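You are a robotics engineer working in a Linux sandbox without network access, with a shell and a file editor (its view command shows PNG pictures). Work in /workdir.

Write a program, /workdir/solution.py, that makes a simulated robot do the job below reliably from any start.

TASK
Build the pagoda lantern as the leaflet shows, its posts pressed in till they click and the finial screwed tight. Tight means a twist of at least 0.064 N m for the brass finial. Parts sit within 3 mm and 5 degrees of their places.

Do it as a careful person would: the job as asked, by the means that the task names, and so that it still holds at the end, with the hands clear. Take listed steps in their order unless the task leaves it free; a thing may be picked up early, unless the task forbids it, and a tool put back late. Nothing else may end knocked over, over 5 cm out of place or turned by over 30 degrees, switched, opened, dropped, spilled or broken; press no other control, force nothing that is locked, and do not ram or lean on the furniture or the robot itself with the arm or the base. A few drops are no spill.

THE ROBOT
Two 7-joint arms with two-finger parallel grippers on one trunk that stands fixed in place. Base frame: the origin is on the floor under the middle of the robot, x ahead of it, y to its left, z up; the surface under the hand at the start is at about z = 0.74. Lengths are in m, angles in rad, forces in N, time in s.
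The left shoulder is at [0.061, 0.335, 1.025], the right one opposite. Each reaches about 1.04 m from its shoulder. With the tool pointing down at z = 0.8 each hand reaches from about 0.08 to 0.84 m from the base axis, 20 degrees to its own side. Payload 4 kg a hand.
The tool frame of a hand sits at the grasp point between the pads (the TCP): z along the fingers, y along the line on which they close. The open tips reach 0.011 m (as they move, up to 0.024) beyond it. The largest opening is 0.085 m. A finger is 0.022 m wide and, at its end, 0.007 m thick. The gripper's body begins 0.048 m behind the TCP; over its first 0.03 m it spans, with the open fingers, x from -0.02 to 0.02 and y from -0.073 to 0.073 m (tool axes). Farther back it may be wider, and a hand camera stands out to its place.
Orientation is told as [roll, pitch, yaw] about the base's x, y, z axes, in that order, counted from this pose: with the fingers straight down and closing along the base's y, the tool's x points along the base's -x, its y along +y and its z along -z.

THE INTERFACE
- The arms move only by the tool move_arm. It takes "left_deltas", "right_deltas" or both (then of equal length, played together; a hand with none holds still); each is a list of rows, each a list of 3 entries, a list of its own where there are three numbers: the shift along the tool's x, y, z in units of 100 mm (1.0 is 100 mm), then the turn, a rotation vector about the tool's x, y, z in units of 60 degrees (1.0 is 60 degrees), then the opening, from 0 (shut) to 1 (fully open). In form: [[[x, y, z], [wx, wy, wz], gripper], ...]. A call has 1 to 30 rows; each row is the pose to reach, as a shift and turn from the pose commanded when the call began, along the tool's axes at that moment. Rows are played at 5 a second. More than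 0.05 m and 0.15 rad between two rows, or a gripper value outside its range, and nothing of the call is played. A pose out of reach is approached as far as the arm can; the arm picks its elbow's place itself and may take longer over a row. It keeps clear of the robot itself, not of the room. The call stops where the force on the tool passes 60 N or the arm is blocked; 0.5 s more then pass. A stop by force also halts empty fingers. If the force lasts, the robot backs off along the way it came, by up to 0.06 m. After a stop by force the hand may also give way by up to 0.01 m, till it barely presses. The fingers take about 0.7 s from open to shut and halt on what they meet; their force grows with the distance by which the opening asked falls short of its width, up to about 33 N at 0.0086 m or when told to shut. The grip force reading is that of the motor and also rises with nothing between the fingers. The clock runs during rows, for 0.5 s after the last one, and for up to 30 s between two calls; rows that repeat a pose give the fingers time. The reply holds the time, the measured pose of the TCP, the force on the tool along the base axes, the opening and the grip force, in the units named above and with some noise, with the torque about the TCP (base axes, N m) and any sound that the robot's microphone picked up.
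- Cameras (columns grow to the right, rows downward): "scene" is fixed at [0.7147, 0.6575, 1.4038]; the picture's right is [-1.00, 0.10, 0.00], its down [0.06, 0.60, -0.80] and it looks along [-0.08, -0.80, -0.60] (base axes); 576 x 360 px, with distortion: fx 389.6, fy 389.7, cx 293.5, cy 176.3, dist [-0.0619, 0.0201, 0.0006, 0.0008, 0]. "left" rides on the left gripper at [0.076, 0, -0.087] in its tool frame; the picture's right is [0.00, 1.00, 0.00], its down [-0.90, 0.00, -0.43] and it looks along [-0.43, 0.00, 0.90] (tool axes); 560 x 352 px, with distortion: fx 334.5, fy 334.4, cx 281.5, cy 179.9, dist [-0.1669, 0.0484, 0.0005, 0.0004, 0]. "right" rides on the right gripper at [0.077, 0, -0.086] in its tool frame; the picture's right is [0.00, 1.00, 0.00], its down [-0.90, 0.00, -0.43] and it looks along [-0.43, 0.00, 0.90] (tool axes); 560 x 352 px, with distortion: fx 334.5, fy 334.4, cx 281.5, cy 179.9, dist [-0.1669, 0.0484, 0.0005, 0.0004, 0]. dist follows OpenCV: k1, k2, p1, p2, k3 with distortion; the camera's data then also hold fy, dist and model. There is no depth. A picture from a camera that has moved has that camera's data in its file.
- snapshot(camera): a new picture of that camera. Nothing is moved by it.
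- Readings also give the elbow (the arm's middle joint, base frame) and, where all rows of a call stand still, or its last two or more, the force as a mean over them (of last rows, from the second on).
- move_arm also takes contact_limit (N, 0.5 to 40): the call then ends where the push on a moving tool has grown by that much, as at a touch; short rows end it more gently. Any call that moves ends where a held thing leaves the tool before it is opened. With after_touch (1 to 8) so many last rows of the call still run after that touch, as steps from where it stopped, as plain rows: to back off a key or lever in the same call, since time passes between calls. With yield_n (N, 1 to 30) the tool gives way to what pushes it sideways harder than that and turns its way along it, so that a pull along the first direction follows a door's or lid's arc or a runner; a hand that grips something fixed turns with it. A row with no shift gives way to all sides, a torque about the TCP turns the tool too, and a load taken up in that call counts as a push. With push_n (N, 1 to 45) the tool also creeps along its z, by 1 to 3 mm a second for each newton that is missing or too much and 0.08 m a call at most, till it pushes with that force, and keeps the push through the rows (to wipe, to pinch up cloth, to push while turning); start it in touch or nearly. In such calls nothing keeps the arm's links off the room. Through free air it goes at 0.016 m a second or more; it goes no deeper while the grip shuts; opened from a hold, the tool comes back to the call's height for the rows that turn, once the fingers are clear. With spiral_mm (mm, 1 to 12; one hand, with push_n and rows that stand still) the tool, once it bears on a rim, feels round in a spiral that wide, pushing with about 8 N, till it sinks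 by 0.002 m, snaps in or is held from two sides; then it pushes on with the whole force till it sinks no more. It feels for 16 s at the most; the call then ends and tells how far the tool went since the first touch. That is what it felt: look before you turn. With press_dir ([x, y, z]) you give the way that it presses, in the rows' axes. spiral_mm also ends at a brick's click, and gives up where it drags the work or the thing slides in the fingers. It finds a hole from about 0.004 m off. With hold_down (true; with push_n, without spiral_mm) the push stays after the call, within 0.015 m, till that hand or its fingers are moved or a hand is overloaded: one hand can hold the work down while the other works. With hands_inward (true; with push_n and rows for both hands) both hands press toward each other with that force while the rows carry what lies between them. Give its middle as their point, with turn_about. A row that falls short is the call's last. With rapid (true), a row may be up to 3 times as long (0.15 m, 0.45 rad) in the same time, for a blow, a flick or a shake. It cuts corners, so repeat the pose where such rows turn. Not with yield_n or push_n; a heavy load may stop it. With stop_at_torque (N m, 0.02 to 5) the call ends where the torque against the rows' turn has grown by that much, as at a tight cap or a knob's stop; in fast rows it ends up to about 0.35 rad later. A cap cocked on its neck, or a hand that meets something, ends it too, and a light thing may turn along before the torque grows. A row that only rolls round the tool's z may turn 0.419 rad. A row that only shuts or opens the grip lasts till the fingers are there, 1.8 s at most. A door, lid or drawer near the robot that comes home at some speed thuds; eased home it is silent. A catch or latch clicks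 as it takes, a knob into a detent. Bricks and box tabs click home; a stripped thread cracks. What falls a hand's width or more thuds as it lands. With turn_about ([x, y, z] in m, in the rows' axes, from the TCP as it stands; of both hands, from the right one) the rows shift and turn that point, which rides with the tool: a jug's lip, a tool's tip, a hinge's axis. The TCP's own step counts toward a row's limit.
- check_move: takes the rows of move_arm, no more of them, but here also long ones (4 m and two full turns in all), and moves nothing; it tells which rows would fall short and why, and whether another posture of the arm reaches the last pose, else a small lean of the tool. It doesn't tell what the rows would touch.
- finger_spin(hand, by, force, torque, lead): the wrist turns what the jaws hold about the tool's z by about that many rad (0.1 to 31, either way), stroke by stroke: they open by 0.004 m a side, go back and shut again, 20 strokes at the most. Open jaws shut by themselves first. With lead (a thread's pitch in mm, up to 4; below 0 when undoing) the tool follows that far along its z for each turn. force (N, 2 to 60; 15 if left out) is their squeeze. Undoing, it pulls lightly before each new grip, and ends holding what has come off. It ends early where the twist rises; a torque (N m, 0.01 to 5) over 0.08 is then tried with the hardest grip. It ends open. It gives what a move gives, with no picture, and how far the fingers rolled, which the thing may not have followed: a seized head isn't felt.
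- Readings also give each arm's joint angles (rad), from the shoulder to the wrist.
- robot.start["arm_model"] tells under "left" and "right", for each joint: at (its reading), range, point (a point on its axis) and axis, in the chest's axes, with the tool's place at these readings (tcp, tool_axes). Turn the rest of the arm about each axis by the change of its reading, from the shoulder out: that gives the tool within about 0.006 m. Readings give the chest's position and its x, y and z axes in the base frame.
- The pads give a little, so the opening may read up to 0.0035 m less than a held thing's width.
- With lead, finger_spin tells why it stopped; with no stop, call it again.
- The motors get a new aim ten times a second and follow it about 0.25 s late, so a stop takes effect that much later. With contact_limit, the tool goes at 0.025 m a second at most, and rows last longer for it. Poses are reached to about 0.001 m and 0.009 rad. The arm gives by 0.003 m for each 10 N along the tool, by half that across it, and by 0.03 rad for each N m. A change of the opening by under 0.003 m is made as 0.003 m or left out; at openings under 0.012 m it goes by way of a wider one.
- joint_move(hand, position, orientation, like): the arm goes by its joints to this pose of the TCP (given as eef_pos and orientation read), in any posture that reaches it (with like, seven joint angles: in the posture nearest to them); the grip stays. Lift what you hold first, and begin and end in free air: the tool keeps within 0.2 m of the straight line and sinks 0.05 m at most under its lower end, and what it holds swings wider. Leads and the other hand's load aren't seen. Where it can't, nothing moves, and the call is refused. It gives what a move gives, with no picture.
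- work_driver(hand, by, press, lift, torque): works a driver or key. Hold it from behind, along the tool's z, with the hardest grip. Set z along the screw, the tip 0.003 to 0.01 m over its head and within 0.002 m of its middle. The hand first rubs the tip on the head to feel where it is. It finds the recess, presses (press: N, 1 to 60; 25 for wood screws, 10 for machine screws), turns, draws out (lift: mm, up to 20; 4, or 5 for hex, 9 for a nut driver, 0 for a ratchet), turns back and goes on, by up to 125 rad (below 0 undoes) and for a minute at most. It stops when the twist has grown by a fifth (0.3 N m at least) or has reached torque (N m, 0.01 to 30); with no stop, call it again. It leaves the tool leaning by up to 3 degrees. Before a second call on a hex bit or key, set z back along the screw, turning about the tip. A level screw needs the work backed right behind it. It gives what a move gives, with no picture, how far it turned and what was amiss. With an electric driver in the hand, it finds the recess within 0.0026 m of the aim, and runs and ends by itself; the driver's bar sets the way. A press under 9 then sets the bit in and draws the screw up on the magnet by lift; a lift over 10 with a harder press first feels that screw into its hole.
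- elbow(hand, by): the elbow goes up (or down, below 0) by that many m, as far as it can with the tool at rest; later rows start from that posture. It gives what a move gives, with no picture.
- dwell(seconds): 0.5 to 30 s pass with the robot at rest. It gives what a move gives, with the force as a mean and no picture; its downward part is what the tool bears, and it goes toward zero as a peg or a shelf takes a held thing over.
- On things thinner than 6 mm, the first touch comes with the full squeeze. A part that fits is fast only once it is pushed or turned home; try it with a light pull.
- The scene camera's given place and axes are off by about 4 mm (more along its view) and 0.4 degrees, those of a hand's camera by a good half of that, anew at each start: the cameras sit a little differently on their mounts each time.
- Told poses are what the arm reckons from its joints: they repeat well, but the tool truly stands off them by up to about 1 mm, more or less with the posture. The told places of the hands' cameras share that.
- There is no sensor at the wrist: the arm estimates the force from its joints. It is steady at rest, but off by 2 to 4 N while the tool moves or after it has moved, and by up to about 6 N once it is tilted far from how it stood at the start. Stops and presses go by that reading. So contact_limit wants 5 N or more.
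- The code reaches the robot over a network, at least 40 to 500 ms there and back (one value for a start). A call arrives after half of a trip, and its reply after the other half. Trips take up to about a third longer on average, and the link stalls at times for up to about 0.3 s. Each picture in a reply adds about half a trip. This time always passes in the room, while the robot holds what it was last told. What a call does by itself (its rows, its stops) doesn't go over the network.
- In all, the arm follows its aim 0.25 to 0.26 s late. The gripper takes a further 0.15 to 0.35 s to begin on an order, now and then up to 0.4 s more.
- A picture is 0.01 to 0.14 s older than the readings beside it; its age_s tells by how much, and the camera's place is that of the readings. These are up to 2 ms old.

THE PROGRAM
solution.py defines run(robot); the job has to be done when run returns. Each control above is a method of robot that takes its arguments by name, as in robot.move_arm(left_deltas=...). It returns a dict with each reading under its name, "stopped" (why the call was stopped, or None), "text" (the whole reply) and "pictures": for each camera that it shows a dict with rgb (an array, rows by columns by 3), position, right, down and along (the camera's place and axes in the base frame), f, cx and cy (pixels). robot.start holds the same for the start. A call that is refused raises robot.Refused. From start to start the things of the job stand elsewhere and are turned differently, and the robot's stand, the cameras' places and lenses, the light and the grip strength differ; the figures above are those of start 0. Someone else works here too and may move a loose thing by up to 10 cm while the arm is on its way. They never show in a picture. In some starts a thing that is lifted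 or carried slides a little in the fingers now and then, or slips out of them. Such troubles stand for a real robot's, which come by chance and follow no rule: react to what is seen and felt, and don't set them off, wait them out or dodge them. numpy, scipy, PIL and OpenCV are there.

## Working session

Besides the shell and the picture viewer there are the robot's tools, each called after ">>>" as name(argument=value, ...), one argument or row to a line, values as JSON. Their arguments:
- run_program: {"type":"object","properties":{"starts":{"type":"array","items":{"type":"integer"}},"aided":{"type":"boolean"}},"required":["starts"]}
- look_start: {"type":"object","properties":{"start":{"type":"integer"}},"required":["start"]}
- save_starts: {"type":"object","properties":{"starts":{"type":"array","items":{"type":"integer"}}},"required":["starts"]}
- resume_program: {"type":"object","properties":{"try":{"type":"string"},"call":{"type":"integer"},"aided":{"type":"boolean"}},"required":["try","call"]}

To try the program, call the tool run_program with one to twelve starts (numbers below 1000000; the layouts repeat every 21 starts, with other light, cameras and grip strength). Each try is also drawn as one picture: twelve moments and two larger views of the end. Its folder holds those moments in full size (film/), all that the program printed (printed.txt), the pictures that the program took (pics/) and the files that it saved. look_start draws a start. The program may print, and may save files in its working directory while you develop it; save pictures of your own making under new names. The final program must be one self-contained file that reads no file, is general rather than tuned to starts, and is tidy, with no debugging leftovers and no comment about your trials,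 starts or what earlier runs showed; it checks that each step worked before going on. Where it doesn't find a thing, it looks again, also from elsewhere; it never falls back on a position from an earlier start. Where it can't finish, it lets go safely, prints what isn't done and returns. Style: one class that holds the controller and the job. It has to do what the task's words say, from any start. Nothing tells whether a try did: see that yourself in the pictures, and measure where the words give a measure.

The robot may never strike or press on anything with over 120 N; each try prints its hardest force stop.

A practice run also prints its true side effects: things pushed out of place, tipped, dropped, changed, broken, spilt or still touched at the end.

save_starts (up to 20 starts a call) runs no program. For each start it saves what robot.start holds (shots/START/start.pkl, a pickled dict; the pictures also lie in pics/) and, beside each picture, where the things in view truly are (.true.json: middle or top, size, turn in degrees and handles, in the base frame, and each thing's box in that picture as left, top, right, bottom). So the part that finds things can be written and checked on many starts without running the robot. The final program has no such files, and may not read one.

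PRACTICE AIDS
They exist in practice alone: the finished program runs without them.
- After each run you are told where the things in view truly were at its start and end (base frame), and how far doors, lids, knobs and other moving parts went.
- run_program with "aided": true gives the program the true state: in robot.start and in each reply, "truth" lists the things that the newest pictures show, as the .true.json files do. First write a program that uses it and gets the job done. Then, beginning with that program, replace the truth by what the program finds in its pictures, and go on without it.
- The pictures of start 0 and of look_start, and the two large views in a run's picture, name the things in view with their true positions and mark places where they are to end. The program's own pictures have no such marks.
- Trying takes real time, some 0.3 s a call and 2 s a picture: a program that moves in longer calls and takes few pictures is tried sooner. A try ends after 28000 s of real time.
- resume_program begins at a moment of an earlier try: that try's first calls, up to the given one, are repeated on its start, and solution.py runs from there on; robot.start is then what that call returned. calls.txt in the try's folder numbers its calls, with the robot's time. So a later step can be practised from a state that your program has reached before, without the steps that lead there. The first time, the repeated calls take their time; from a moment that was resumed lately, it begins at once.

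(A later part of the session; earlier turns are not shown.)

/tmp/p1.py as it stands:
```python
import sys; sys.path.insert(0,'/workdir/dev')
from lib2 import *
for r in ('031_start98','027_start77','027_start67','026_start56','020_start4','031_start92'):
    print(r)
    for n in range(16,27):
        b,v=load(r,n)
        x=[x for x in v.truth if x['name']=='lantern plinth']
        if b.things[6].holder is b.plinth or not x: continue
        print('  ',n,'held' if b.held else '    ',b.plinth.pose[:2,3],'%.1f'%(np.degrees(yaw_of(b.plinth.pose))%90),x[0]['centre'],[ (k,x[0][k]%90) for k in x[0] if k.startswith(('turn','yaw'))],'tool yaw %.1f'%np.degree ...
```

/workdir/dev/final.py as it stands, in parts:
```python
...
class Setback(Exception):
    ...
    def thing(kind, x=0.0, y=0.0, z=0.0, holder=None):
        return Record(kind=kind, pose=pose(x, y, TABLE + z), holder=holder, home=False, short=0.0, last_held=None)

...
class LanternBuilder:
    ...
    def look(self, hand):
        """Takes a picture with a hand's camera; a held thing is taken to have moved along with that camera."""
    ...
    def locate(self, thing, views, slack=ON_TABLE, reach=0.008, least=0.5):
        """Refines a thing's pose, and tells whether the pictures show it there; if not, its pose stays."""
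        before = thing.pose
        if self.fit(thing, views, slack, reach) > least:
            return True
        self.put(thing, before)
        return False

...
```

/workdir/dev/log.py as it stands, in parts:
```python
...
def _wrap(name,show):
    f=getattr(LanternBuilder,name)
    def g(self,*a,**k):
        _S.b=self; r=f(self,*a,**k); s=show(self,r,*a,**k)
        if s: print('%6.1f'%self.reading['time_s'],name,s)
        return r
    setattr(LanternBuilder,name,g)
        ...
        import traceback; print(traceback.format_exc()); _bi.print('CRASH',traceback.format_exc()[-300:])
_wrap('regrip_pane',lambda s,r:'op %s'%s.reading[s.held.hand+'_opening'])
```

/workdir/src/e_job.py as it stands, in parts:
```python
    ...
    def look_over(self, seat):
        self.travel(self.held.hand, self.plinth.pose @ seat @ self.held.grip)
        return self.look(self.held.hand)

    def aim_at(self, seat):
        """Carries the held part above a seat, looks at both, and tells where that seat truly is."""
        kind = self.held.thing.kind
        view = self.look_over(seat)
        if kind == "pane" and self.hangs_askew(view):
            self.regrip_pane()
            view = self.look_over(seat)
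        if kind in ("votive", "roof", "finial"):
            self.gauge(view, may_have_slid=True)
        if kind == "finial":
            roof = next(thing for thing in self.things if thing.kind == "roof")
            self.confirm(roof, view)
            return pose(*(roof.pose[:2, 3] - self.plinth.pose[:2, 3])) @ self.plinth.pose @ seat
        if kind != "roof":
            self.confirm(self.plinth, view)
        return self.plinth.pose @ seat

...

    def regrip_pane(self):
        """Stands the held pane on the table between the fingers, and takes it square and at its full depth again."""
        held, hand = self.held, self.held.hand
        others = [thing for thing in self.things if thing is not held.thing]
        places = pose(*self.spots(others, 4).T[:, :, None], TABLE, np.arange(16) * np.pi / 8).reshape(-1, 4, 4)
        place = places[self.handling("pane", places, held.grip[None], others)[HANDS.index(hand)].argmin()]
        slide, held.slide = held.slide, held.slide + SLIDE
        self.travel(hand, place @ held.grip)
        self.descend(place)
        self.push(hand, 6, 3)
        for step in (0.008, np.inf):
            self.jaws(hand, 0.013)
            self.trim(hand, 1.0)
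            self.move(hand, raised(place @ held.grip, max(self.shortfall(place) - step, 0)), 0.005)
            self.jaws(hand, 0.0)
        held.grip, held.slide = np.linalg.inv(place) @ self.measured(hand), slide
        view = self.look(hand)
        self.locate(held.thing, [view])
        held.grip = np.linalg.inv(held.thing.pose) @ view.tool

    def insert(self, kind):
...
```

```bash
cd /workdir; python3 - <<'E'
p='src/e_job.py'; s=open(p).read()
s=s.replace('''            self.regrip_pane()
            view = self.look_over(seat)
''','''            view = self.regrip_pane(seat)
''')
s=s.replace('''    def regrip_pane(self):
        """Stands the held pane on the table between the fingers, and takes it square and at its full depth again."""
''','''    def regrip_pane(self, seat):
        """Stands the held pane on the table between the fingers, and takes it square and at its full depth again.

        It is then carried back above its seat and measured there in a picture, which is returned.
        """
''')
s=s.replace('''        view = self.look(hand)
        self.locate(held.thing, [view])
        held.grip = np.linalg.inv(held.thing.pose) @ view.tool
''','''        view = self.look_over(seat)
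        self.locate(held.thing, [view])
        held.grip = np.linalg.inv(held.thing.pose) @ view.tool
        return view
''')
s=s.replace("self.regrip_pane()","self.regrip_pane(seat)")
open(p,'w').write(s)
p='dev/log.py'; s=open(p).read()
s=s.replace("_wrap('regrip_pane',lambda s,r:","_wrap('regrip_pane',lambda s,r,*a:")
open(p,'w').write(s)
E
sed -i "s/for r in (.*/for r in ('034_start109','034_start119','034_start113'):/; s/range(16,27)/range(16,23)/" /tmp/p1.py; dev/mk.sh dev/log.py; python3 /tmp/p1.py; grep -B12 -A3 "finial is not to" runs/034_start119/log.txt | cut -c1-140; grep -E "find finial|pin_down" runs/034_start119/log.txt
```

```text
1541 solution.py
034_start109
   16      [0.765  0.2108] 6.3 [0.765, 0.21, 0.756] [('yaw', 6.0)] tool yaw 53.1 0.0851
   17      [0.7647 0.2109] 6.2 [0.765, 0.21, 0.756] [('yaw', 6.0)] tool yaw -8.5 0.0703
   18 held [0.7641 0.2104] 6.1 [0.765, 0.211, 0.756] [('yaw', 6.0)] tool yaw -8.8 0.0501
   19      [0.7572 0.1979] 32.0 [0.758, 0.198, 0.756] [('yaw', 28.0)] tool yaw 17.3 0.0703
   20      [0.7576 0.1981] 28.3 [0.758, 0.198, 0.756] [('yaw', 28.0)] tool yaw -16.8 0.0703
   21 held [0.7575 0.1979] 28.2 [0.758, 0.198, 0.756] [('yaw', 28.0)] tool yaw -16.6 0.0501
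   22      [0.7572 0.1979] 32.0 [0.758, 0.198, 0.756] [('yaw', 32.0)] tool yaw -12.8 0.07
034_start119
   16      [0.722  0.0754] 84.1 [0.722, 0.076, 0.756] [('yaw', 84.0)] tool yaw 41.5 0.0851
   17      [0.721  0.0753] 84.2 [0.722, 0.076, 0.756] [('yaw', 84.0)] tool yaw -20.6 0.0705
   18 held [0.72   0.0748] 83.9 [0.722, 0.076, 0.756] [('yaw', 84.0)] tool yaw -21.0 0.05
   19      [0.708  0.0828] 20.0 [0.711, 0.083, 0.756] [('yaw', 19.0)] tool yaw 4.9 0.0709
   20      [0.7096 0.082 ] 19.3 [0.711, 0.083, 0.756] [('yaw', 19.0)] tool yaw -58.3 0.0435
   21 held [0.7096 0.082 ] 19.3 [0.711, 0.083, 0.756] [('yaw', 19.0)] tool yaw -58.9 0.0268
   22      [0.7096 0.082 ] 19.3 [0.711, 0.083, 0.756] [('yaw', 19.0)] tool yaw -0.3 0.0851
034_start113
   16      [ 0.7094 -0.0229] 85.1 [0.71, -0.023, 0.756] [('yaw', 85.0)] tool yaw 88.6 0.0851
   17      [ 0.7099 -0.0229] 85.2 [0.71, -0.023, 0.756] [('yaw', 85.0)] tool yaw 40.0 0.07
   18 held [ 0.7099 -0.023 ] 85.5 [0.71, -0.023, 0.756] [('yaw', 85.0)] tool yaw 40.4 0.05
   19      [ 0.7099 -0.0229] 68.0 [0.71, -0.023, 0.756] [('yaw', 69.0)] tool yaw 22.9 0.07
   20      [ 0.7102 -0.0228] 69.0 [0.71, -0.023, 0.756] [('yaw', 69.0)] tool yaw 80.5 0.0439
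   21 held [ 0.7102 -0.0228] 69.0 [0.71, -0.023, 0.756] [('yaw', 69.0)] tool yaw 81.5 0.0268
   22      [ 0.7102 -0.0228] 69.0 [0.71, -0.023, 0.756] [('yaw', 69.0)] tool yaw -6.5 0.0324
 206.8   fit v29 finial q 0.47 d [  1.7 -10.   -0. ] err [ 121.6 -901.5    1.3] tilt 35
 206.8   fit v29 finial q 0.41 d [ 3.9 -5.5 -0. ] err [ 121.4 -840.9    1.3] tilt 35
 206.8   fit v29 finial q 0.43 d [ 9.8 -2.5 -0. ] err [ 121.  -841.2    1.3] tilt 35
 206.8   fit v29 finial q 0.39 d [ 5.2 -5.5  0. ] err [ 122.9 -838.8    1.3] tilt 35
 206.8   fit v29 finial q 0.45 d [ 2.6 -6.9 -0. ] err [ 120.9 -781.7    1.3] tilt 35
 206.8   fit v29 finial q 0.36 d [ 2.4 -4.5 -0. ] err [ 119.8 -781.     1.3] tilt 35
 206.8   fit v29 finial q 0.38 d [ 5.8 -2.6  0. ] err [ 122.7 -778.3    1.3] tilt 35
 206.8   fit v29 finial q 0.37 d [ 5.3 -6.  -0. ] err [ 120.3 -901.     8. ] tilt 35
 206.8   fit v29 finial q 0.34 d [-7.9  0.9 -0. ] err [ 118.6 -778.5    1.3] tilt 35
 206.8   fit v29 finial q 0.37 d [ 6.2 -7.4 -0. ] err [ 121.2 -782.4    8. ] tilt 35
 206.8   fit v29 finial q 0.36 d [-1.  -5.1  0. ] err [ 126.  -972.1    8. ] tilt 35
 206.8 find finial False
Setback: the finial is not to be seen
 248.7   fit v41 plinth q 0.93 d [-0.   0.1  0. ] err [-0.9 -0.6  0.5] tilt 0
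 248.7   fit v41 roof q 0.87 d [-0.2  0.1  0. ] err [0.1 0.1 0.5] tilt 0
 248.7   fit v41 post block q 0.75 d [ 0.3 -0.   0. ] err [ 0.4 -0.9  0. ] tilt 0
 181.2 pin_down finial 0.51 up 0.31 [0.666 0.411 0.752] err [-3.4  0.3  0.1] tilt 35
 206.8 pin_down finial 0.37 up 0.46 [0.666 0.411 0.752] err [-2.8  0.2  0.3] tilt 35
 206.8 find finial False
 248.7 pin_down finial 0.78 up -0.85 [0.669 0.418 0.743] err [ 0.1  6.7 -9.1] tilt 35
 270.2 pin_down finial 0.72 up 0.82 [0.669 0.411 0.752] err [-0.3 -0.  -0. ] tilt 35
 970.8 pin_down finial 0.82 up -0.05 [ 0.824 -0.07   0.754] err [ 0.3 -0.3 -0.3] tilt 84
 990.2 pin_down finial 0.95 up 0.10 [ 0.825 -0.07   0.753] err [ 0.6  0.1 -0.9] tilt 84
```

>>> run_program(
  starts=[126,127,128,129,130,131,132,133,134,135,136,137],
  aided=true,
)

```text
start 126: the program ran to its end; ended at 990 s after 435 calls; force stops 0; side effects: none; picture: runs/035_start126/film.png
truly, at the start (base frame, m): lantern plinth middle [0.663, -0.011, 0.756], turned -179.0 degrees; fretwork pane middle [0.623, 0.248, 0.793], turned 0.0 degrees; fretwork pane middle [0.623, 0.198, 0.793], turned 0.0 degrees; fretwork pane middle [0.624, 0.148, 0.793], turned 0.0 degrees; fretwork pane middle [0.624, 0.098, 0.793], turned 0.0 degrees; pink votive middle [0.832, 0.041, 0.77], turned 165.0 degrees; pagoda roof middle [0.82, -0.215, 0.784], turned -90.0 degrees; grooved post middle [0.627, -0.272, 0.808], turned -82.0 degrees; grooved post middle [0.636, -0.331, 0.808], turned -82.0 degrees; grooved post middle [0.695, -0.323, 0.808], turned -82.0 degrees; grooved post middle [0.686, -0.263, 0.808], turned -82.0 degrees; brass finial middle [0.641, -0.173, 0.754], turned 152.0 degrees; pane block middle [0.623, 0.173, 0.753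], turned -90.0 degrees; post block middle [0.661, -0.297, 0.751], turned -82.0 degrees; drip pan middle [0.66, -0.438, 0.765], turned -90.0 degrees; drip pan middle [0.66, -0.525, 0.765], turned -90.0 degrees
truly, at the end (base frame, m): lantern plinth middle [0.663, -0.011, 0.756], turned -179.0 degrees; fretwork pane middle [0.662, 0.04, 0.811], turned 1.0 degrees; pink votive middle [0.664, -0.01, 0.794], turned 175.0 degrees; pagoda roof middle [0.663, -0.01, 0.904], turned -89.0 degrees; grooved post middle [0.713, 0.04, 0.811], turned -89.0 degrees; grooved post middle [0.613, 0.039, 0.811], turned -90.0 degrees; brass finial middle [0.663, -0.01, 0.959], turned 116.0 degrees; drip pan middle [0.66, -0.438, 0.765], turned -90.0 degrees; drip pan middle [0.66, -0.525, 0.765], turned -90.0 degrees; drip pan middle [0.66, -0.612, 0.765], turned -90.0 degrees; post block middle [0.661, -0.298, 0.751], turned -82.0 degrees; drip pan middle [0.738, -0.481, 0.765], turned -90.0 degrees; drip pan middle [0.738, -0.569, 0.765], turned -90.0 degrees; peg board middle [0.75, -0.525, 0.753], turned -90.0 degrees; pane block middle [0.623, 0.171, 0.753], turned -90.0 degrees; plain brass cup middle [0.835, -0.465, 0.771], turned -90.0 degrees
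Setback: the pane slipped out of the fingers
Done: the lantern is built.

start 127: the program ran to its end; ended at 847 s after 372 calls; force stops 0; side effects: none; picture: runs/035_start127/film.png
truly, at the start (base frame, m): lantern plinth middle [0.616, 0.011, 0.756], turned -88.0 degrees; fretwork pane middle [0.569, 0.318, 0.793], turned 2.0 degrees; fretwork pane middle [0.571, 0.268, 0.793], turned 2.0 degrees; fretwork pane middle [0.573, 0.218, 0.793], turned 2.0 degrees; fretwork pane middle [0.575, 0.168, 0.793], turned 2.0 degrees; pink votive middle [0.756, 0.002, 0.77], turned 48.0 degrees; pagoda roof middle [0.788, -0.195, 0.784], turned -101.0 degrees; grooved post middle [0.562, -0.141, 0.808], turned -65.0 degrees; grooved post middle [0.587, -0.195, 0.808], turned -65.0 degrees; grooved post middle [0.642, -0.169, 0.808], turned -65.0 degrees; grooved post middle [0.616, -0.115, 0.808], turned -65.0 degrees; brass finial middle [0.68, 0.157, 0.754], turned 174.0 degrees; pane block middle [0.572, 0.243, 0.753], turned -88.0 degrees; post block middle [0.602, -0.155, 0.751], turned -65.0 degrees; drip pan middle [0.61, -0.388, 0.765], turned -90.0 degrees; drip pan middle [0.61, -0.475, 0.765], turned -90.0 degrees
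truly, at the end (base frame, m): lantern plinth middle [0.617, 0.011, 0.756], turned -89.0 degrees; pagoda roof middle [0.617, 0.011, 0.904], turned -88.0 degrees; brass finial middle [0.617, 0.011, 0.959], turned 84.0 degrees; drip pan middle [0.61, -0.475, 0.765], turned -90.0 degrees; drip pan middle [0.61, -0.388, 0.765], turned -90.0 degrees; drip pan middle [0.61, -0.562, 0.765], turned -90.0 degrees; drip pan middle [0.688, -0.431, 0.765], turned -90.0 degrees; drip pan middle [0.688, -0.519, 0.765], turned -90.0 degrees; peg board middle [0.7, -0.475, 0.753], turned -90.0 degrees; pane block middle [0.572, 0.244, 0.753], turned -88.0 degrees; plain brass cup middle [0.785, -0.475, 0.771], turned -90.0 degrees; plain brass cup middle [0.785, -0.415, 0.771], turned -90.0 degrees; plain brass cup middle [0.785, -0.535, 0.771], turned -90.0 degrees; plain brass cup middle [0.785, -0.355, 0.771], turned -90.0 degrees; blue-banded cup middle [0.785, -0.595, 0.771], turned -90.0 degrees; post block middle [0.6, -0.155, 0.751], turned -64.0 degrees
Done: the lantern is built.

start 128: the program ran to its end; ended at 980 s after 385 calls; force stops 0; side effects: none; picture: runs/035_start128/film.png
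truly, at the start (base frame, m): lantern plinth middle [0.655, -0.021, 0.756], turned -84.0 degrees; fretwork pane middle [0.625, 0.258, 0.793], turned 6.0 degrees; fretwork pane middle [0.63, 0.208, 0.793], turned 6.0 degrees; fretwork pane middle [0.636, 0.159, 0.793], turned 6.0 degrees; fretwork pane middle [0.641, 0.109, 0.793], turned 6.0 degrees; pink votive middle [0.743, 0.214, 0.77], turned 68.0 degrees; pagoda roof middle [0.817, -0.225, 0.784], turned -78.0 degrees; grooved post middle [0.618, -0.154, 0.808], turned -105.0 degrees; grooved post middle [0.602, -0.212, 0.808], turned -105.0 degrees; grooved post middle [0.66, -0.228, 0.808], turned -105.0 degrees; grooved post middle [0.676, -0.17, 0.808], turned -105.0 degrees; brass finial middle [0.817, 0.001, 0.754], turned -147.0 degrees; post block middle [0.639, -0.191, 0.751], turned -105.0 degrees; pane block middle [0.633, 0.184, 0.753], turned -84.0 degrees; drip pan middle [0.66, -0.438, 0.765], turned -90.0 degrees; drip pan middle [0.66, -0.525, 0.765], turned -90.0 degrees
truly, at the end (base frame, m): lantern plinth middle [0.654, -0.02, 0.756], turned -94.0 degrees; fretwork pane middle [0.604, -0.016, 0.811], turned -94.0 degrees; fretwork pane middle [0.658, 0.03, 0.811], turned -5.0 degrees; fretwork pane middle [0.651, -0.07, 0.811], turned -4.0 degrees; fretwork pane middle [0.705, -0.023, 0.811], turned -94.0 degrees; pink votive middle [0.655, -0.02, 0.794], turned 73.0 degrees; pagoda roof middle [0.654, -0.02, 0.904], turned -94.0 degrees; grooved post middle [0.7, -0.074, 0.811], turned -94.0 degrees; grooved post middle [0.601, -0.066, 0.811], turned -94.0 degrees; grooved post middle [0.608, 0.034, 0.811], turned -95.0 degrees; grooved post middle [0.708, 0.026, 0.811], turned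 -93.0 degrees; drip pan middle [0.66, -0.438, 0.765], turned -90.0 degrees; drip pan middle [0.66, -0.525, 0.765], turned -90.0 degrees; drip pan middle [0.66, -0.612, 0.765], turned -90.0 degrees; drip pan middle [0.738, -0.481, 0.765], turned -90.0 degrees; drip pan middle [0.738, -0.569, 0.765], turned -90.0 degrees
Done: the lantern is built.

start 129: the program ran to its end; ended at 918 s after 399 calls; force stops 0; side effects: none; picture: runs/035_start129/film.png
truly, at the start (base frame, m): lantern plinth middle [0.613, 0.019, 0.756], turned -92.0 degrees; fretwork pane middle [0.619, 0.293, 0.793], turned -1.0 degrees; fretwork pane middle [0.619, 0.243, 0.793], turned -1.0 degrees; fretwork pane middle [0.618, 0.193, 0.793], turned -1.0 degrees; fretwork pane middle [0.618, 0.143, 0.793], turned -1.0 degrees; pink votive middle [0.751, 0.138, 0.77], turned 112.0 degrees; pagoda roof middle [0.784, -0.181, 0.784], turned -96.0 degrees; grooved post middle [0.554, -0.209, 0.808], turned -72.0 degrees; grooved post middle [0.573, -0.266, 0.808], turned -72.0 degrees; grooved post middle [0.63, -0.247, 0.808], turned -72.0 degrees; grooved post middle [0.611, -0.19, 0.808], turned -72.0 degrees; brass finial middle [0.739, -0.04, 0.754], turned 71.0 degrees; pane block middle [0.618, 0.218, 0.753], turned -91.0 degrees; post block middle [0.592, -0.228, 0.751], turned -72.0 degrees; drip pan middle [0.61, -0.388, 0.765], turned -90.0 degrees; drip pan middle [0.61, -0.475, 0.765], turned -90.0 degrees
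truly, at the end (base frame, m): lantern plinth middle [0.612, 0.019, 0.756], turned -92.0 degrees; fretwork pane middle [0.613, 0.068, 0.811], turned -2.0 degrees; pagoda roof middle [0.612, 0.019, 0.904], turned -92.0 degrees; grooved post middle [0.664, 0.068, 0.811], turned -1.0 degrees; grooved post middle [0.564, 0.07, 0.811], turned -92.0 degrees; brass finial middle [0.612, 0.019, 0.959], turned -169.0 degrees; drip pan middle [0.61, -0.475, 0.765], turned -90.0 degrees; drip pan middle [0.61, -0.388, 0.765], turned -90.0 degrees; drip pan middle [0.61, -0.562, 0.765], turned -90.0 degrees; drip pan middle [0.688, -0.431, 0.765], turned -90.0 degrees; drip pan middle [0.688, -0.519, 0.765], turned -90.0 degrees; peg board middle [0.7, -0.475, 0.753], turned -90.0 degrees; post block middle [0.591, -0.228, 0.751], turned -72.0 degrees; pane block middle [0.618, 0.218, 0.753], turned -91.0 degrees; plain brass cup middle [0.785, -0.475, 0.771], turned -90.0 degrees; plain brass cup middle [0.785, -0.415, 0.771], turned -90.0 degrees
Done: the lantern is built.

start 130: the program ran to its end; ended at 948 s after 389 calls; force stops 0; side effects: none; picture: runs/035_start130/film.png
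truly, at the start (base frame, m): lantern plinth middle [0.765, 0.21, 0.756], turned 6.0 degrees; fretwork pane middle [0.599, 0.325, 0.793], turned -3.0 degrees; fretwork pane middle [0.596, 0.275, 0.793], turned -3.0 degrees; fretwork pane middle [0.593, 0.225, 0.793], turned -3.0 degrees; fretwork pane middle [0.59, 0.175, 0.793], turned -3.0 degrees; pink votive middle [0.569, -0.103, 0.77], turned -32.0 degrees; pagoda roof middle [0.713, -0.008, 0.784], turned -98.0 degrees; grooved post middle [0.572, -0.182, 0.808], turned -89.0 degrees; grooved post middle [0.573, -0.242, 0.808], turned -89.0 degrees; grooved post middle [0.633, -0.241, 0.808], turned -89.0 degrees; grooved post middle [0.632, -0.181, 0.808], turned -89.0 degrees; brass finial middle [0.578, 0.051, 0.754], turned 111.0 degrees; post block middle [0.602, -0.211, 0.751], turned -89.0 degrees; pane block middle [0.595, 0.25, 0.753], turned -93.0 degrees; drip pan middle [0.61, -0.338, 0.765], turned -90.0 degrees; drip pan middle [0.688, -0.381, 0.765], turned -90.0 degrees
truly, at the end (base frame, m): lantern plinth middle [0.758, 0.197, 0.756], turned 32.0 degrees; fretwork pane middle [0.731, 0.24, 0.811], turned 32.0 degrees; fretwork pane middle [0.716, 0.171, 0.811], turned -58.0 degrees; pink votive middle [0.759, 0.198, 0.794], turned 38.0 degrees; pagoda roof middle [0.758, 0.198, 0.904], turned -58.0 degrees; grooved post middle [0.689, 0.213, 0.811], turned 33.0 degrees; grooved post middle [0.742, 0.128, 0.811], turned -147.0 degrees; brass finial middle [0.758, 0.198, 0.959], turned 152.0 degrees; drip pan middle [0.61, -0.425, 0.765], turned -90.0 degrees; drip pan middle [0.61, -0.512, 0.765], turned -90.0 degrees; drip pan middle [0.61, -0.338, 0.765], turned -90.0 degrees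; drip pan middle [0.688, -0.469, 0.765], turned -90.0 degrees; drip pan middle [0.688, -0.381, 0.765], turned -90.0 degrees; peg board middle [0.7, -0.425, 0.753], turned -90.0 degrees; pane block middle [0.595, 0.25, 0.753], turned -93.0 degrees; post block middle [0.602, -0.211, 0.751], turned -89.0 degrees
Done: the lantern is built.

start 131: the program ran to its end; ended at 1371 s after 570 calls; force stops 0; side effects: none; picture: runs/035_start131/film.png
truly, at the start (base frame, m): lantern plinth middle [0.705, 0.017, 0.756], turned -79.0 degrees; fretwork pane middle [0.634, 0.313, 0.793], turned -2.0 degrees; fretwork pane middle [0.632, 0.263, 0.793], turned -2.0 degrees; fretwork pane middle [0.63, 0.213, 0.793], turned -2.0 degrees; fretwork pane middle [0.628, 0.163, 0.793], turned -2.0 degrees; pink votive middle [0.739, 0.249, 0.77], turned 15.0 degrees; pagoda roof middle [0.814, -0.204, 0.784], turned -94.0 degrees; grooved post middle [0.607, -0.127, 0.808], turned -100.0 degrees; grooved post middle [0.597, -0.186, 0.808], turned -100.0 degrees; grooved post middle [0.656, -0.197, 0.808], turned -100.0 degrees; grooved post middle [0.667, -0.137, 0.808], turned -100.0 degrees; brass finial middle [0.611, -0.284, 0.754], turned 111.0 degrees; post block middle [0.632, -0.162, 0.751], turned -100.0 degrees; drip pan middle [0.66, -0.388, 0.765], turned -90.0 degrees; pane block middle [0.631, 0.238, 0.753], turned -92.0 degrees; drip pan middle [0.66, -0.475, 0.765], turned -90.0 degrees
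truly, at the end (base frame, m): lantern plinth middle [0.704, 0.016, 0.756], turned -79.0 degrees; fretwork pane middle [0.655, 0.006, 0.811], turned -78.0 degrees; fretwork pane middle [0.713, -0.033, 0.811], turned 11.0 degrees; fretwork pane middle [0.753, 0.026, 0.811], turned -78.0 degrees; pink votive middle [0.704, 0.017, 0.794], turned 21.0 degrees; pagoda roof middle [0.703, 0.016, 0.904], turned -79.0 degrees; grooved post middle [0.664, -0.043, 0.811], turned -80.0 degrees; grooved post middle [0.645, 0.055, 0.811], turned -79.0 degrees; grooved post middle [0.763, -0.023, 0.811], turned -78.0 degrees; brass finial middle [0.703, 0.016, 0.959], turned 173.0 degrees; drip pan middle [0.66, -0.475, 0.765], turned -90.0 degrees; drip pan middle [0.66, -0.388, 0.765], turned -90.0 degrees; drip pan middle [0.66, -0.562, 0.765], turned -90.0 degrees; drip pan middle [0.738, -0.431, 0.765], turned -90.0 degrees; pane block middle [0.631, 0.238, 0.753], turned -92.0 degrees; peg board middle [0.75, -0.475, 0.753], turned -90.0 degrees
Setback: the post slipped out of the fingers
Setback: the finial slipped out of the fingers
Setback: the left hand was stopped on its way
Done: the lantern is built.

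start 132: the program ran to its end; ended at 1159 s after 484 calls; force stops 0; side effects: none; picture: runs/035_start132/film.png
truly, at the start (base frame, m): lantern plinth middle [0.632, 0.127, 0.756], turned -93.0 degrees; fretwork pane middle [0.589, 0.402, 0.793], turned 1.0 degrees; fretwork pane middle [0.59, 0.352, 0.793], turned 1.0 degrees; fretwork pane middle [0.591, 0.302, 0.793], turned 1.0 degrees; fretwork pane middle [0.592, 0.252, 0.793], turned 1.0 degrees; pink votive middle [0.779, 0.292, 0.77], turned -7.0 degrees; pagoda roof middle [0.775, -0.102, 0.784], turned -86.0 degrees; grooved post middle [0.573, -0.097, 0.808], turned -103.0 degrees; grooved post middle [0.56, -0.155, 0.808], turned -103.0 degrees; grooved post middle [0.618, -0.169, 0.808], turned -103.0 degrees; grooved post middle [0.632, -0.111, 0.808], turned -103.0 degrees; brass finial middle [0.515, 0.198, 0.754], turned 123.0 degrees; pane block middle [0.59, 0.327, 0.753], turned -89.0 degrees; post block middle [0.596, -0.133, 0.751], turned -103.0 degrees; drip pan middle [0.61, -0.288, 0.765], turned -90.0 degrees; drip pan middle [0.61, -0.375, 0.765], turned -90.0 degrees
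truly, at the end (base frame, m): lantern plinth middle [0.633, 0.127, 0.756], turned -99.0 degrees; fretwork pane middle [0.626, 0.077, 0.811], turned -9.0 degrees; pink votive middle [0.633, 0.127, 0.794], turned -7.0 degrees; pagoda roof middle [0.633, 0.126, 0.904], turned -98.0 degrees; grooved post middle [0.576, 0.085, 0.811], turned -99.0 degrees; grooved post middle [0.675, 0.07, 0.811], turned -98.0 degrees; brass finial middle [0.633, 0.126, 0.959], turned 78.0 degrees; drip pan middle [0.61, -0.462, 0.765], turned -90.0 degrees; drip pan middle [0.61, -0.375, 0.765], turned -90.0 degrees; pane block middle [0.59, 0.327, 0.753], turned -89.0 degrees; drip pan middle [0.688, -0.419, 0.765], turned -90.0 degrees; drip pan middle [0.61, -0.288, 0.765], turned -90.0 degrees; drip pan middle [0.688, -0.331, 0.765], turned -90.0 degrees; peg board middle [0.7, -0.375, 0.753], turned -90.0 degrees; plain brass cup middle [0.785, -0.315, 0.771], turned -90.0 degrees; candelabra foot middle [0.745, -0.67, 0.834], turned -90.0 degrees
Setback: the post slipped out of the fingers
Setback: the pane slipped out of the fingers
Done: the lantern is built.

start 133: the program ran to its end; ended at 927 s after 382 calls; force stops 0; side effects: none; picture: runs/035_start133/film.png
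truly, at the start (base frame, m): lantern plinth middle [0.676, 0.069, 0.756], turned -84.0 degrees; fretwork pane middle [0.614, 0.348, 0.793], turned -8.0 degrees; fretwork pane middle [0.607, 0.298, 0.793], turned -8.0 degrees; fretwork pane middle [0.599, 0.249, 0.793], turned -8.0 degrees; fretwork pane middle [0.592, 0.199, 0.793], turned -8.0 degrees; pink votive middle [0.718, 0.296, 0.77], turned 146.0 degrees; pagoda roof middle [0.743, -0.141, 0.784], turned -78.0 degrees; grooved post middle [0.538, -0.167, 0.808], turned -88.0 degrees; grooved post middle [0.541, -0.227, 0.808], turned -88.0 degrees; grooved post middle [0.601, -0.224, 0.808], turned -88.0 degrees; grooved post middle [0.598, -0.165, 0.808], turned -88.0 degrees; brass finial middle [0.79, 0.242, 0.754], turned -110.0 degrees; post block middle [0.569, -0.196, 0.751], turned -88.0 degrees; drip pan middle [0.61, -0.338, 0.765], turned -90.0 degrees; pane block middle [0.603, 0.273, 0.753], turned -98.0 degrees; drip pan middle [0.61, -0.425, 0.765], turned -90.0 degrees
truly, at the end (base frame, m): lantern plinth middle [0.676, 0.068, 0.756], turned -84.0 degrees; fretwork pane middle [0.671, 0.118, 0.811], turned 7.0 degrees; pagoda roof middle [0.676, 0.068, 0.904], turned -83.0 degrees; grooved post middle [0.721, 0.123, 0.811], turned 5.0 degrees; grooved post middle [0.622, 0.113, 0.811], turned -85.0 degrees; brass finial middle [0.676, 0.068, 0.959], turned 85.0 degrees; drip pan middle [0.61, -0.425, 0.765], turned -90.0 degrees; drip pan middle [0.61, -0.512, 0.765], turned -90.0 degrees; drip pan middle [0.61, -0.338, 0.765], turned -90.0 degrees; drip pan middle [0.688, -0.469, 0.765], turned -90.0 degrees; drip pan middle [0.688, -0.381, 0.765], turned -90.0 degrees; pane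 block middle [0.603, 0.273, 0.753], turned -98.0 degrees; peg board middle [0.7, -0.425, 0.753], turned -90.0 degrees; post block middle [0.569, -0.196, 0.751], turned -88.0 degrees; plain brass cup middle [0.785, -0.425, 0.771], turned -90.0 degrees; plain brass cup middle [0.785, -0.485, 0.771], turned -90.0 degrees
Done: the lantern is built.

start 134: the program ran to its end; ended at 928 s after 384 calls; force stops 0; side effects: none; picture: runs/035_start134/film.png
truly, at the start (base frame, m): lantern plinth middle [0.71, -0.023, 0.756], turned 85.0 degrees; fretwork pane middle [0.597, 0.264, 0.793], turned 3.0 degrees; fretwork pane middle [0.6, 0.214, 0.793], turned 3.0 degrees; fretwork pane middle [0.603, 0.164, 0.793], turned 3.0 degrees; fretwork pane middle [0.605, 0.114, 0.793], turned 3.0 degrees; pink votive middle [0.805, 0.119, 0.77], turned -171.0 degrees; pagoda roof middle [0.768, -0.224, 0.784], turned -92.0 degrees; grooved post middle [0.572, -0.252, 0.808], turned -97.0 degrees; grooved post middle [0.565, -0.311, 0.808], turned -97.0 degrees; grooved post middle [0.624, -0.318, 0.808], turned -97.0 degrees; grooved post middle [0.631, -0.259, 0.808], turned -97.0 degrees; brass finial middle [0.592, -0.179, 0.754], turned -99.0 degrees; pane block middle [0.601, 0.189, 0.753], turned -87.0 degrees; post block middle [0.598, -0.285, 0.751], turned -97.0 degrees; drip pan middle [0.61, -0.438, 0.765], turned -90.0 degrees; drip pan middle [0.61, -0.525, 0.765], turned -90.0 degrees
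truly, at the end (base frame, m): lantern plinth middle [0.711, -0.023, 0.756], turned 73.0 degrees; fretwork pane middle [0.726, 0.025, 0.811], turned -17.0 degrees; fretwork pane middle [0.759, -0.037, 0.811], turned 72.0 degrees; fretwork pane middle [0.664, -0.008, 0.811], turned 73.0 degrees; pink votive middle [0.711, -0.022, 0.794], turned 133.0 degrees; pagoda roof middle [0.711, -0.024, 0.904], turned -107.0 degrees; grooved post middle [0.774, 0.01, 0.811], turned -107.0 degrees; grooved post middle [0.648, -0.056, 0.811], turned -106.0 degrees; grooved post middle [0.678, 0.04, 0.811], turned -16.0 degrees; brass finial middle [0.711, -0.024, 0.959], turned 77.0 degrees; drip pan middle [0.61, -0.438, 0.765], turned -90.0 degrees; drip pan middle [0.61, -0.525, 0.765], turned -90.0 degrees; drip pan middle [0.688, -0.481, 0.765], turned -90.0 degrees; drip pan middle [0.61, -0.612, 0.765], turned -90.0 degrees; post block middle [0.598, -0.285, 0.751], turned -97.0 degrees; drip pan middle [0.688, -0.569, 0.765], turned -90.0 degrees
Done: the lantern is built.

start 135: the program ran to its end; ended at 1036 s after 463 calls; force stops 0; side effects: none; picture: runs/035_start135/film.png
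truly, at the start (base frame, m): lantern plinth middle [0.59, 0.001, 0.756], turned -8.0 degrees; fretwork pane middle [0.593, 0.363, 0.793], turned -3.0 degrees; fretwork pane middle [0.591, 0.313, 0.793], turned -3.0 degrees; fretwork pane middle [0.588, 0.263, 0.793], turned -3.0 degrees; fretwork pane middle [0.585, 0.213, 0.793], turned -3.0 degrees; pink votive middle [0.697, 0.153, 0.77], turned -145.0 degrees; pagoda roof middle [0.786, -0.157, 0.784], turned -87.0 degrees; grooved post middle [0.553, -0.157, 0.808], turned -71.0 degrees; grooved post middle [0.572, -0.214, 0.808], turned -71.0 degrees; grooved post middle [0.628, -0.195, 0.808], turned -71.0 degrees; grooved post middle [0.609, -0.138, 0.808], turned -71.0 degrees; brass finial middle [0.772, 0.145, 0.754], turned 129.0 degrees; post block middle [0.591, -0.176, 0.751], turned -71.0 degrees; drip pan middle [0.61, -0.338, 0.765], turned -90.0 degrees; pane block middle [0.589, 0.288, 0.753], turned -93.0 degrees; drip pan middle [0.61, -0.425, 0.765], turned -90.0 degrees
truly, at the end (base frame, m): lantern plinth middle [0.59, 0.001, 0.756], turned -9.0 degrees; fretwork pane middle [0.598, 0.05, 0.811], turned -9.0 degrees; pink votive middle [0.591, 0.0, 0.794], turned -159.0 degrees; pagoda roof middle [0.59, 0.001, 0.904], turned -98.0 degrees; grooved post middle [0.647, 0.043, 0.811], turned -98.0 degrees; grooved post middle [0.548, 0.058, 0.811], turned -8.0 degrees; brass finial middle [0.59, 0.001, 0.959], turned -40.0 degrees; drip pan middle [0.61, -0.425, 0.765], turned -90.0 degrees; drip pan middle [0.61, -0.512, 0.765], turned -90.0 degrees; drip pan middle [0.61, -0.338, 0.765], turned -90.0 degrees; drip pan middle [0.688, -0.469, 0.765], turned -90.0 degrees; drip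 pan middle [0.688, -0.381, 0.765], turned -90.0 degrees; pane block middle [0.589, 0.288, 0.753], turned -93.0 degrees; peg board middle [0.7, -0.425, 0.753], turned -90.0 degrees; plain brass cup middle [0.785, -0.425, 0.771], turned -90.0 degrees; plain brass cup middle [0.785, -0.485, 0.771], turned -90.0 degrees
Setback: the finial is no longer where it was
Done: the lantern is built.

start 136: the program ran to its end; ended at 1076 s after 440 calls; force stops 0; side effects: none; picture: runs/035_start136/film.png
truly, at the start (base frame, m): lantern plinth middle [0.645, -0.032, 0.756], turned -104.0 degrees; fretwork pane middle [0.597, 0.253, 0.793], turned 0.0 degrees; fretwork pane middle [0.597, 0.203, 0.793], turned 0.0 degrees; fretwork pane middle [0.597, 0.153, 0.793], turned 0.0 degrees; fretwork pane middle [0.597, 0.103, 0.793], turned 0.0 degrees; pink votive middle [0.746, 0.145, 0.77], turned 173.0 degrees; pagoda roof middle [0.77, -0.215, 0.784], turned -90.0 degrees; grooved post middle [0.573, -0.224, 0.808], turned -84.0 degrees; grooved post middle [0.579, -0.284, 0.808], turned -84.0 degrees; grooved post middle [0.639, -0.278, 0.808], turned -84.0 degrees; grooved post middle [0.633, -0.219, 0.808], turned -84.0 degrees; brass finial middle [0.786, 0.05, 0.754], turned -43.0 degrees; pane block middle [0.597, 0.178, 0.753], turned -90.0 degrees; post block middle [0.606, -0.251, 0.751], turned -84.0 degrees; drip pan middle [0.61, -0.438, 0.765], turned -90.0 degrees; drip pan middle [0.61, -0.525, 0.765], turned -90.0 degrees
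truly, at the end (base frame, m): lantern plinth middle [0.645, -0.033, 0.756], turned -103.0 degrees; pagoda roof middle [0.644, -0.033, 0.904], turned -103.0 degrees; brass finial middle [0.644, -0.033, 0.959], turned 70.0 degrees; drip pan middle [0.61, -0.438, 0.765], turned -90.0 degrees; drip pan middle [0.61, -0.525, 0.765], turned -90.0 degrees; drip pan middle [0.688, -0.481, 0.765], turned -90.0 degrees; drip pan middle [0.61, -0.612, 0.765], turned -90.0 degrees; drip pan middle [0.688, -0.569, 0.765], turned -90.0 degrees; peg board middle [0.7, -0.525, 0.753], turned -90.0 degrees; post block middle [0.605, -0.252, 0.751], turned -84.0 degrees; plain brass cup middle [0.785, -0.465, 0.771], turned -90.0 degrees; plain brass cup middle [0.785, -0.405, 0.771], turned -90.0 degrees; plain brass cup middle [0.785, -0.525, 0.771], turned -90.0 degrees; pane block middle [0.597, 0.178, 0.753], turned -90.0 degrees; plain brass cup middle [0.785, -0.585, 0.771], turned -90.0 degrees
Setback: the pane is not in its place
Done: the lantern is built.

start 137: the program ran to its end; ended at 880 s after 391 calls; force stops 0; side effects: none; picture: runs/035_start137/film.png
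truly, at the start (base frame, m): lantern plinth middle [0.642, 0.024, 0.756], turned -91.0 degrees; fretwork pane middle [0.636, 0.293, 0.793], turned 7.0 degrees; fretwork pane middle [0.642, 0.244, 0.793], turned 7.0 degrees; fretwork pane middle [0.648, 0.194, 0.793], turned 7.0 degrees; fretwork pane middle [0.654, 0.144, 0.793], turned 7.0 degrees; pink votive middle [0.837, 0.073, 0.77], turned 19.0 degrees; pagoda roof middle [0.815, -0.126, 0.784], turned -93.0 degrees; grooved post middle [0.587, -0.186, 0.808], turned -89.0 degrees; grooved post middle [0.588, -0.246, 0.808], turned -89.0 degrees; grooved post middle [0.648, -0.245, 0.808], turned -89.0 degrees; grooved post middle [0.647, -0.185, 0.808], turned -89.0 degrees; brass finial middle [0.764, 0.174, 0.754], turned -116.0 degrees; post block middle [0.618, -0.215, 0.751], turned -89.0 degrees; pane block middle [0.645, 0.219, 0.753], turned -83.0 degrees; drip pan middle [0.66, -0.388, 0.765], turned -90.0 degrees; drip pan middle [0.66, -0.475, 0.765], turned -90.0 degrees
truly, at the end (base frame, m): lantern plinth middle [0.648, 0.021, 0.756], turned -87.0 degrees; fretwork pane middle [0.646, 0.071, 0.811], turned 4.0 degrees; pink votive middle [0.649, 0.021, 0.794], turned 82.0 degrees; pagoda roof middle [0.648, 0.021, 0.904], turned -86.0 degrees; grooved post middle [0.695, 0.074, 0.811], turned 2.0 degrees; grooved post middle [0.595, 0.068, 0.811], turned -86.0 degrees; brass finial middle [0.648, 0.021, 0.959], turned 89.0 degrees; drip pan middle [0.66, -0.475, 0.765], turned -90.0 degrees; drip pan middle [0.66, -0.388, 0.765], turned -90.0 degrees; drip pan middle [0.66, -0.562, 0.765], turned -90.0 degrees; drip pan middle [0.738, -0.431, 0.765], turned -90.0 degrees; drip pan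 middle [0.738, -0.519, 0.765], turned -90.0 degrees; peg board middle [0.75, -0.475, 0.753], turned -90.0 degrees; post block middle [0.617, -0.215, 0.751], turned -89.0 degrees; pane block middle [0.645, 0.219, 0.753], turned -83.0 degrees; plain brass cup middle [0.835, -0.475, 0.771], turned -90.0 degrees
Setback: the finial slipped out of the fingers
Done: the lantern is built.
```

```bash
cd /workdir; cp -r src dev/src_035; echo == 128; tail -22 runs/035_start128/log.txt | cut -c1-190; echo == 131; grep -B7 -A2 "stopped on its way" runs/035_start131/log.txt | cut -c1-260; echo == 136; grep -B12 -A1 "not in its place" runs/035_start136/log.txt | cut -c1-170; grep -c regrip runs/035*/log.txt | grep -v ":0"
```

```text
== 128
 617.2   fit v60 plinth q 0.91 d [ 0.1 -0.1  0. ] err [-0.   0.5  0.5] tilt 0
 617.2   fit v60 roof q 0.92 d [-0. -0. -0.] err [-1.  -0.5 -0.5] tilt 0
 622.1 descend short 0.7 off [ 0.3 -0.1]
 622.1 lower finial short 0.7 [0.654, -0.021, 0.975, 0.435, 0.204, 0.0]
 627.3   fit v61 plinth q 0.89 d [0.2 0.3 0. ] err [0.2 0.8 0.5] tilt 0
 627.3   fit v61 finial q 0.98 d [-0.5 -0.4 -0. ] err [-1.3 -0.6 -0. ] tilt 0
 724.7 call move_arm ['stopped in row 3 (right hand): the torque grew by the amount asked; the commanded pose is now the measured one']
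 731.6 call move_arm ['stopped in row 3 (right hand): the torque grew by the amount asked; the commanded pose is now the measured one']
 767.4 call move_arm ['stopped in row 11 (right hand): the torque grew by the amount asked; the commanded pose is now the measured on']
 777.7 call move_arm ['stopped in row 9 (right hand): the torque grew by the amount asked; the commanded pose is now the measured one']
 786.2 call move_arm ['stopped in row 5 (right hand): the torque grew by the amount asked; the commanded pose is now the measured one']
 862.5 call move_arm ['stopped in row 17 (right hand): the torque grew by the amount asked; the commanded pose is now the measured on']
 888.1 call move_arm ['stopped in row 3 (right hand): the torque grew by the amount asked; the commanded pose is now the measured one']
 899.3 call finger_spin ['fingers rolled: 0.698', 'strokes: 1']
 906.4 call move_arm ['stopped in row 3 (right hand): the torque grew by the amount asked; the commanded pose is now the measured one']
 916.7 call finger_spin ['fingers rolled: 0.698', 'strokes: 1']
 924.6 call move_arm ['stopped in row 5 (right hand): the torque grew by the amount asked; the commanded pose is now the measured one']
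 935.0 call finger_spin ['fingers rolled: 0.698', 'strokes: 1']
 942.2 call move_arm ['stopped in row 3 (right hand): the torque grew by the amount asked; the commanded pose is now the measured one']
 958.9 call finger_spin ['fingers rolled: 0.035', 'strokes: 2', 'stopped: the twist at the wrist rose to the torque asked for']
 971.6 call finger_spin ['fingers rolled: 0.035', 'strokes: 2', 'stopped: the twist at the wrist rose to the torque asked for']
Done: the lantern is built.
== 131
 835.2   fit v86 finial q 0.78 d [ 0.4 -0.3  0. ] err [-0.3 -1.8 -0.9] tilt 85
 841.7   fit v87 finial q 0.73 d [-0.3 -0.5 -0. ] err [-0.5 -1.   0.8] tilt 86
 841.7 take finial left True cost 18.2 [0.736, 0.151, 0.769, 1.98, -0.355, 0.0] op 0.0262 cpu 117
 857.9 descend short 0.4 off [-0.2  0.4]
 857.9 lower finial short 0.4 [0.758, 0.29, 0.769, -1.584, -0.325, -0.0]
 861.4 put_aside finial -> True [0.758 0.27  0.751] up 0.10
 864.4 call move_arm ['left hand out of reach, approached as far as the arm can: row 4 (row 4: joint 4 at its end (1 is at the should']
Setback: the left hand was stopped on its way
 900.2   fit v95 plinth q 0.65 d [0.8 1.  0. ] err [-1.   0.8  0.5] tilt 0
 900.2   fit v95 post block q 0.86 d [0.1 0.1 0. ] err [ 0.2  0.9 -0. ] tilt 0
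== 136
 487.0   fit v45 pane q 0.30 d [-1.6 -2.3 -0.1] err [-11.3   1.3 -40.7] tilt 0
 487.0   fit v45 pane q 0.16 d [-3.7 -2.  -1.2] err [ 11.7  -3.1 -41.6] tilt 0
 487.0   fit v45 pane q 0.65 d [-1.7  4.5 -0. ] err [0.8 5.8 0.1] tilt 0
 487.0   fit v45 plinth q 0.80 d [ 1.  -0.1  0. ] err [-0.2 -0.3  0.5] tilt 0
 492.8 descend short 103.7 off [0.6 0.4]
 494.5 push 6 F [-0.8, 2.9, 5.9]
 517.8 call move_arm ['the left tool went since the first touch: [-0.0058, 0.0018, -0.0636]']
 517.8 push 6 F [1.1, 1.5, 0.8]
 521.0 descend short 1.0 off [-4.1  0.4]
 521.0 lower pane short 1.0 [0.591, -0.018, 0.838, -1.692, 0.119, 0.009]
 524.2   fit v46 plinth q 0.64 d [-1.6 -0.9  0. ] err [ 0.2 -0.1  0.5] tilt 0
 524.2   fit v46 pane q 0.15 d [ 2.2 -0.6 -0. ] err [ 6.6 -1.6 -0. ] tilt 0
Setback: the pane is not in its place
 560.4   fit v54 plinth q 0.82 d [0.4 0.2 0. ] err [0.5 0.1 0.5] tilt 0
runs/035_start132/log.txt:2
runs/035_start135/log.txt:1
```

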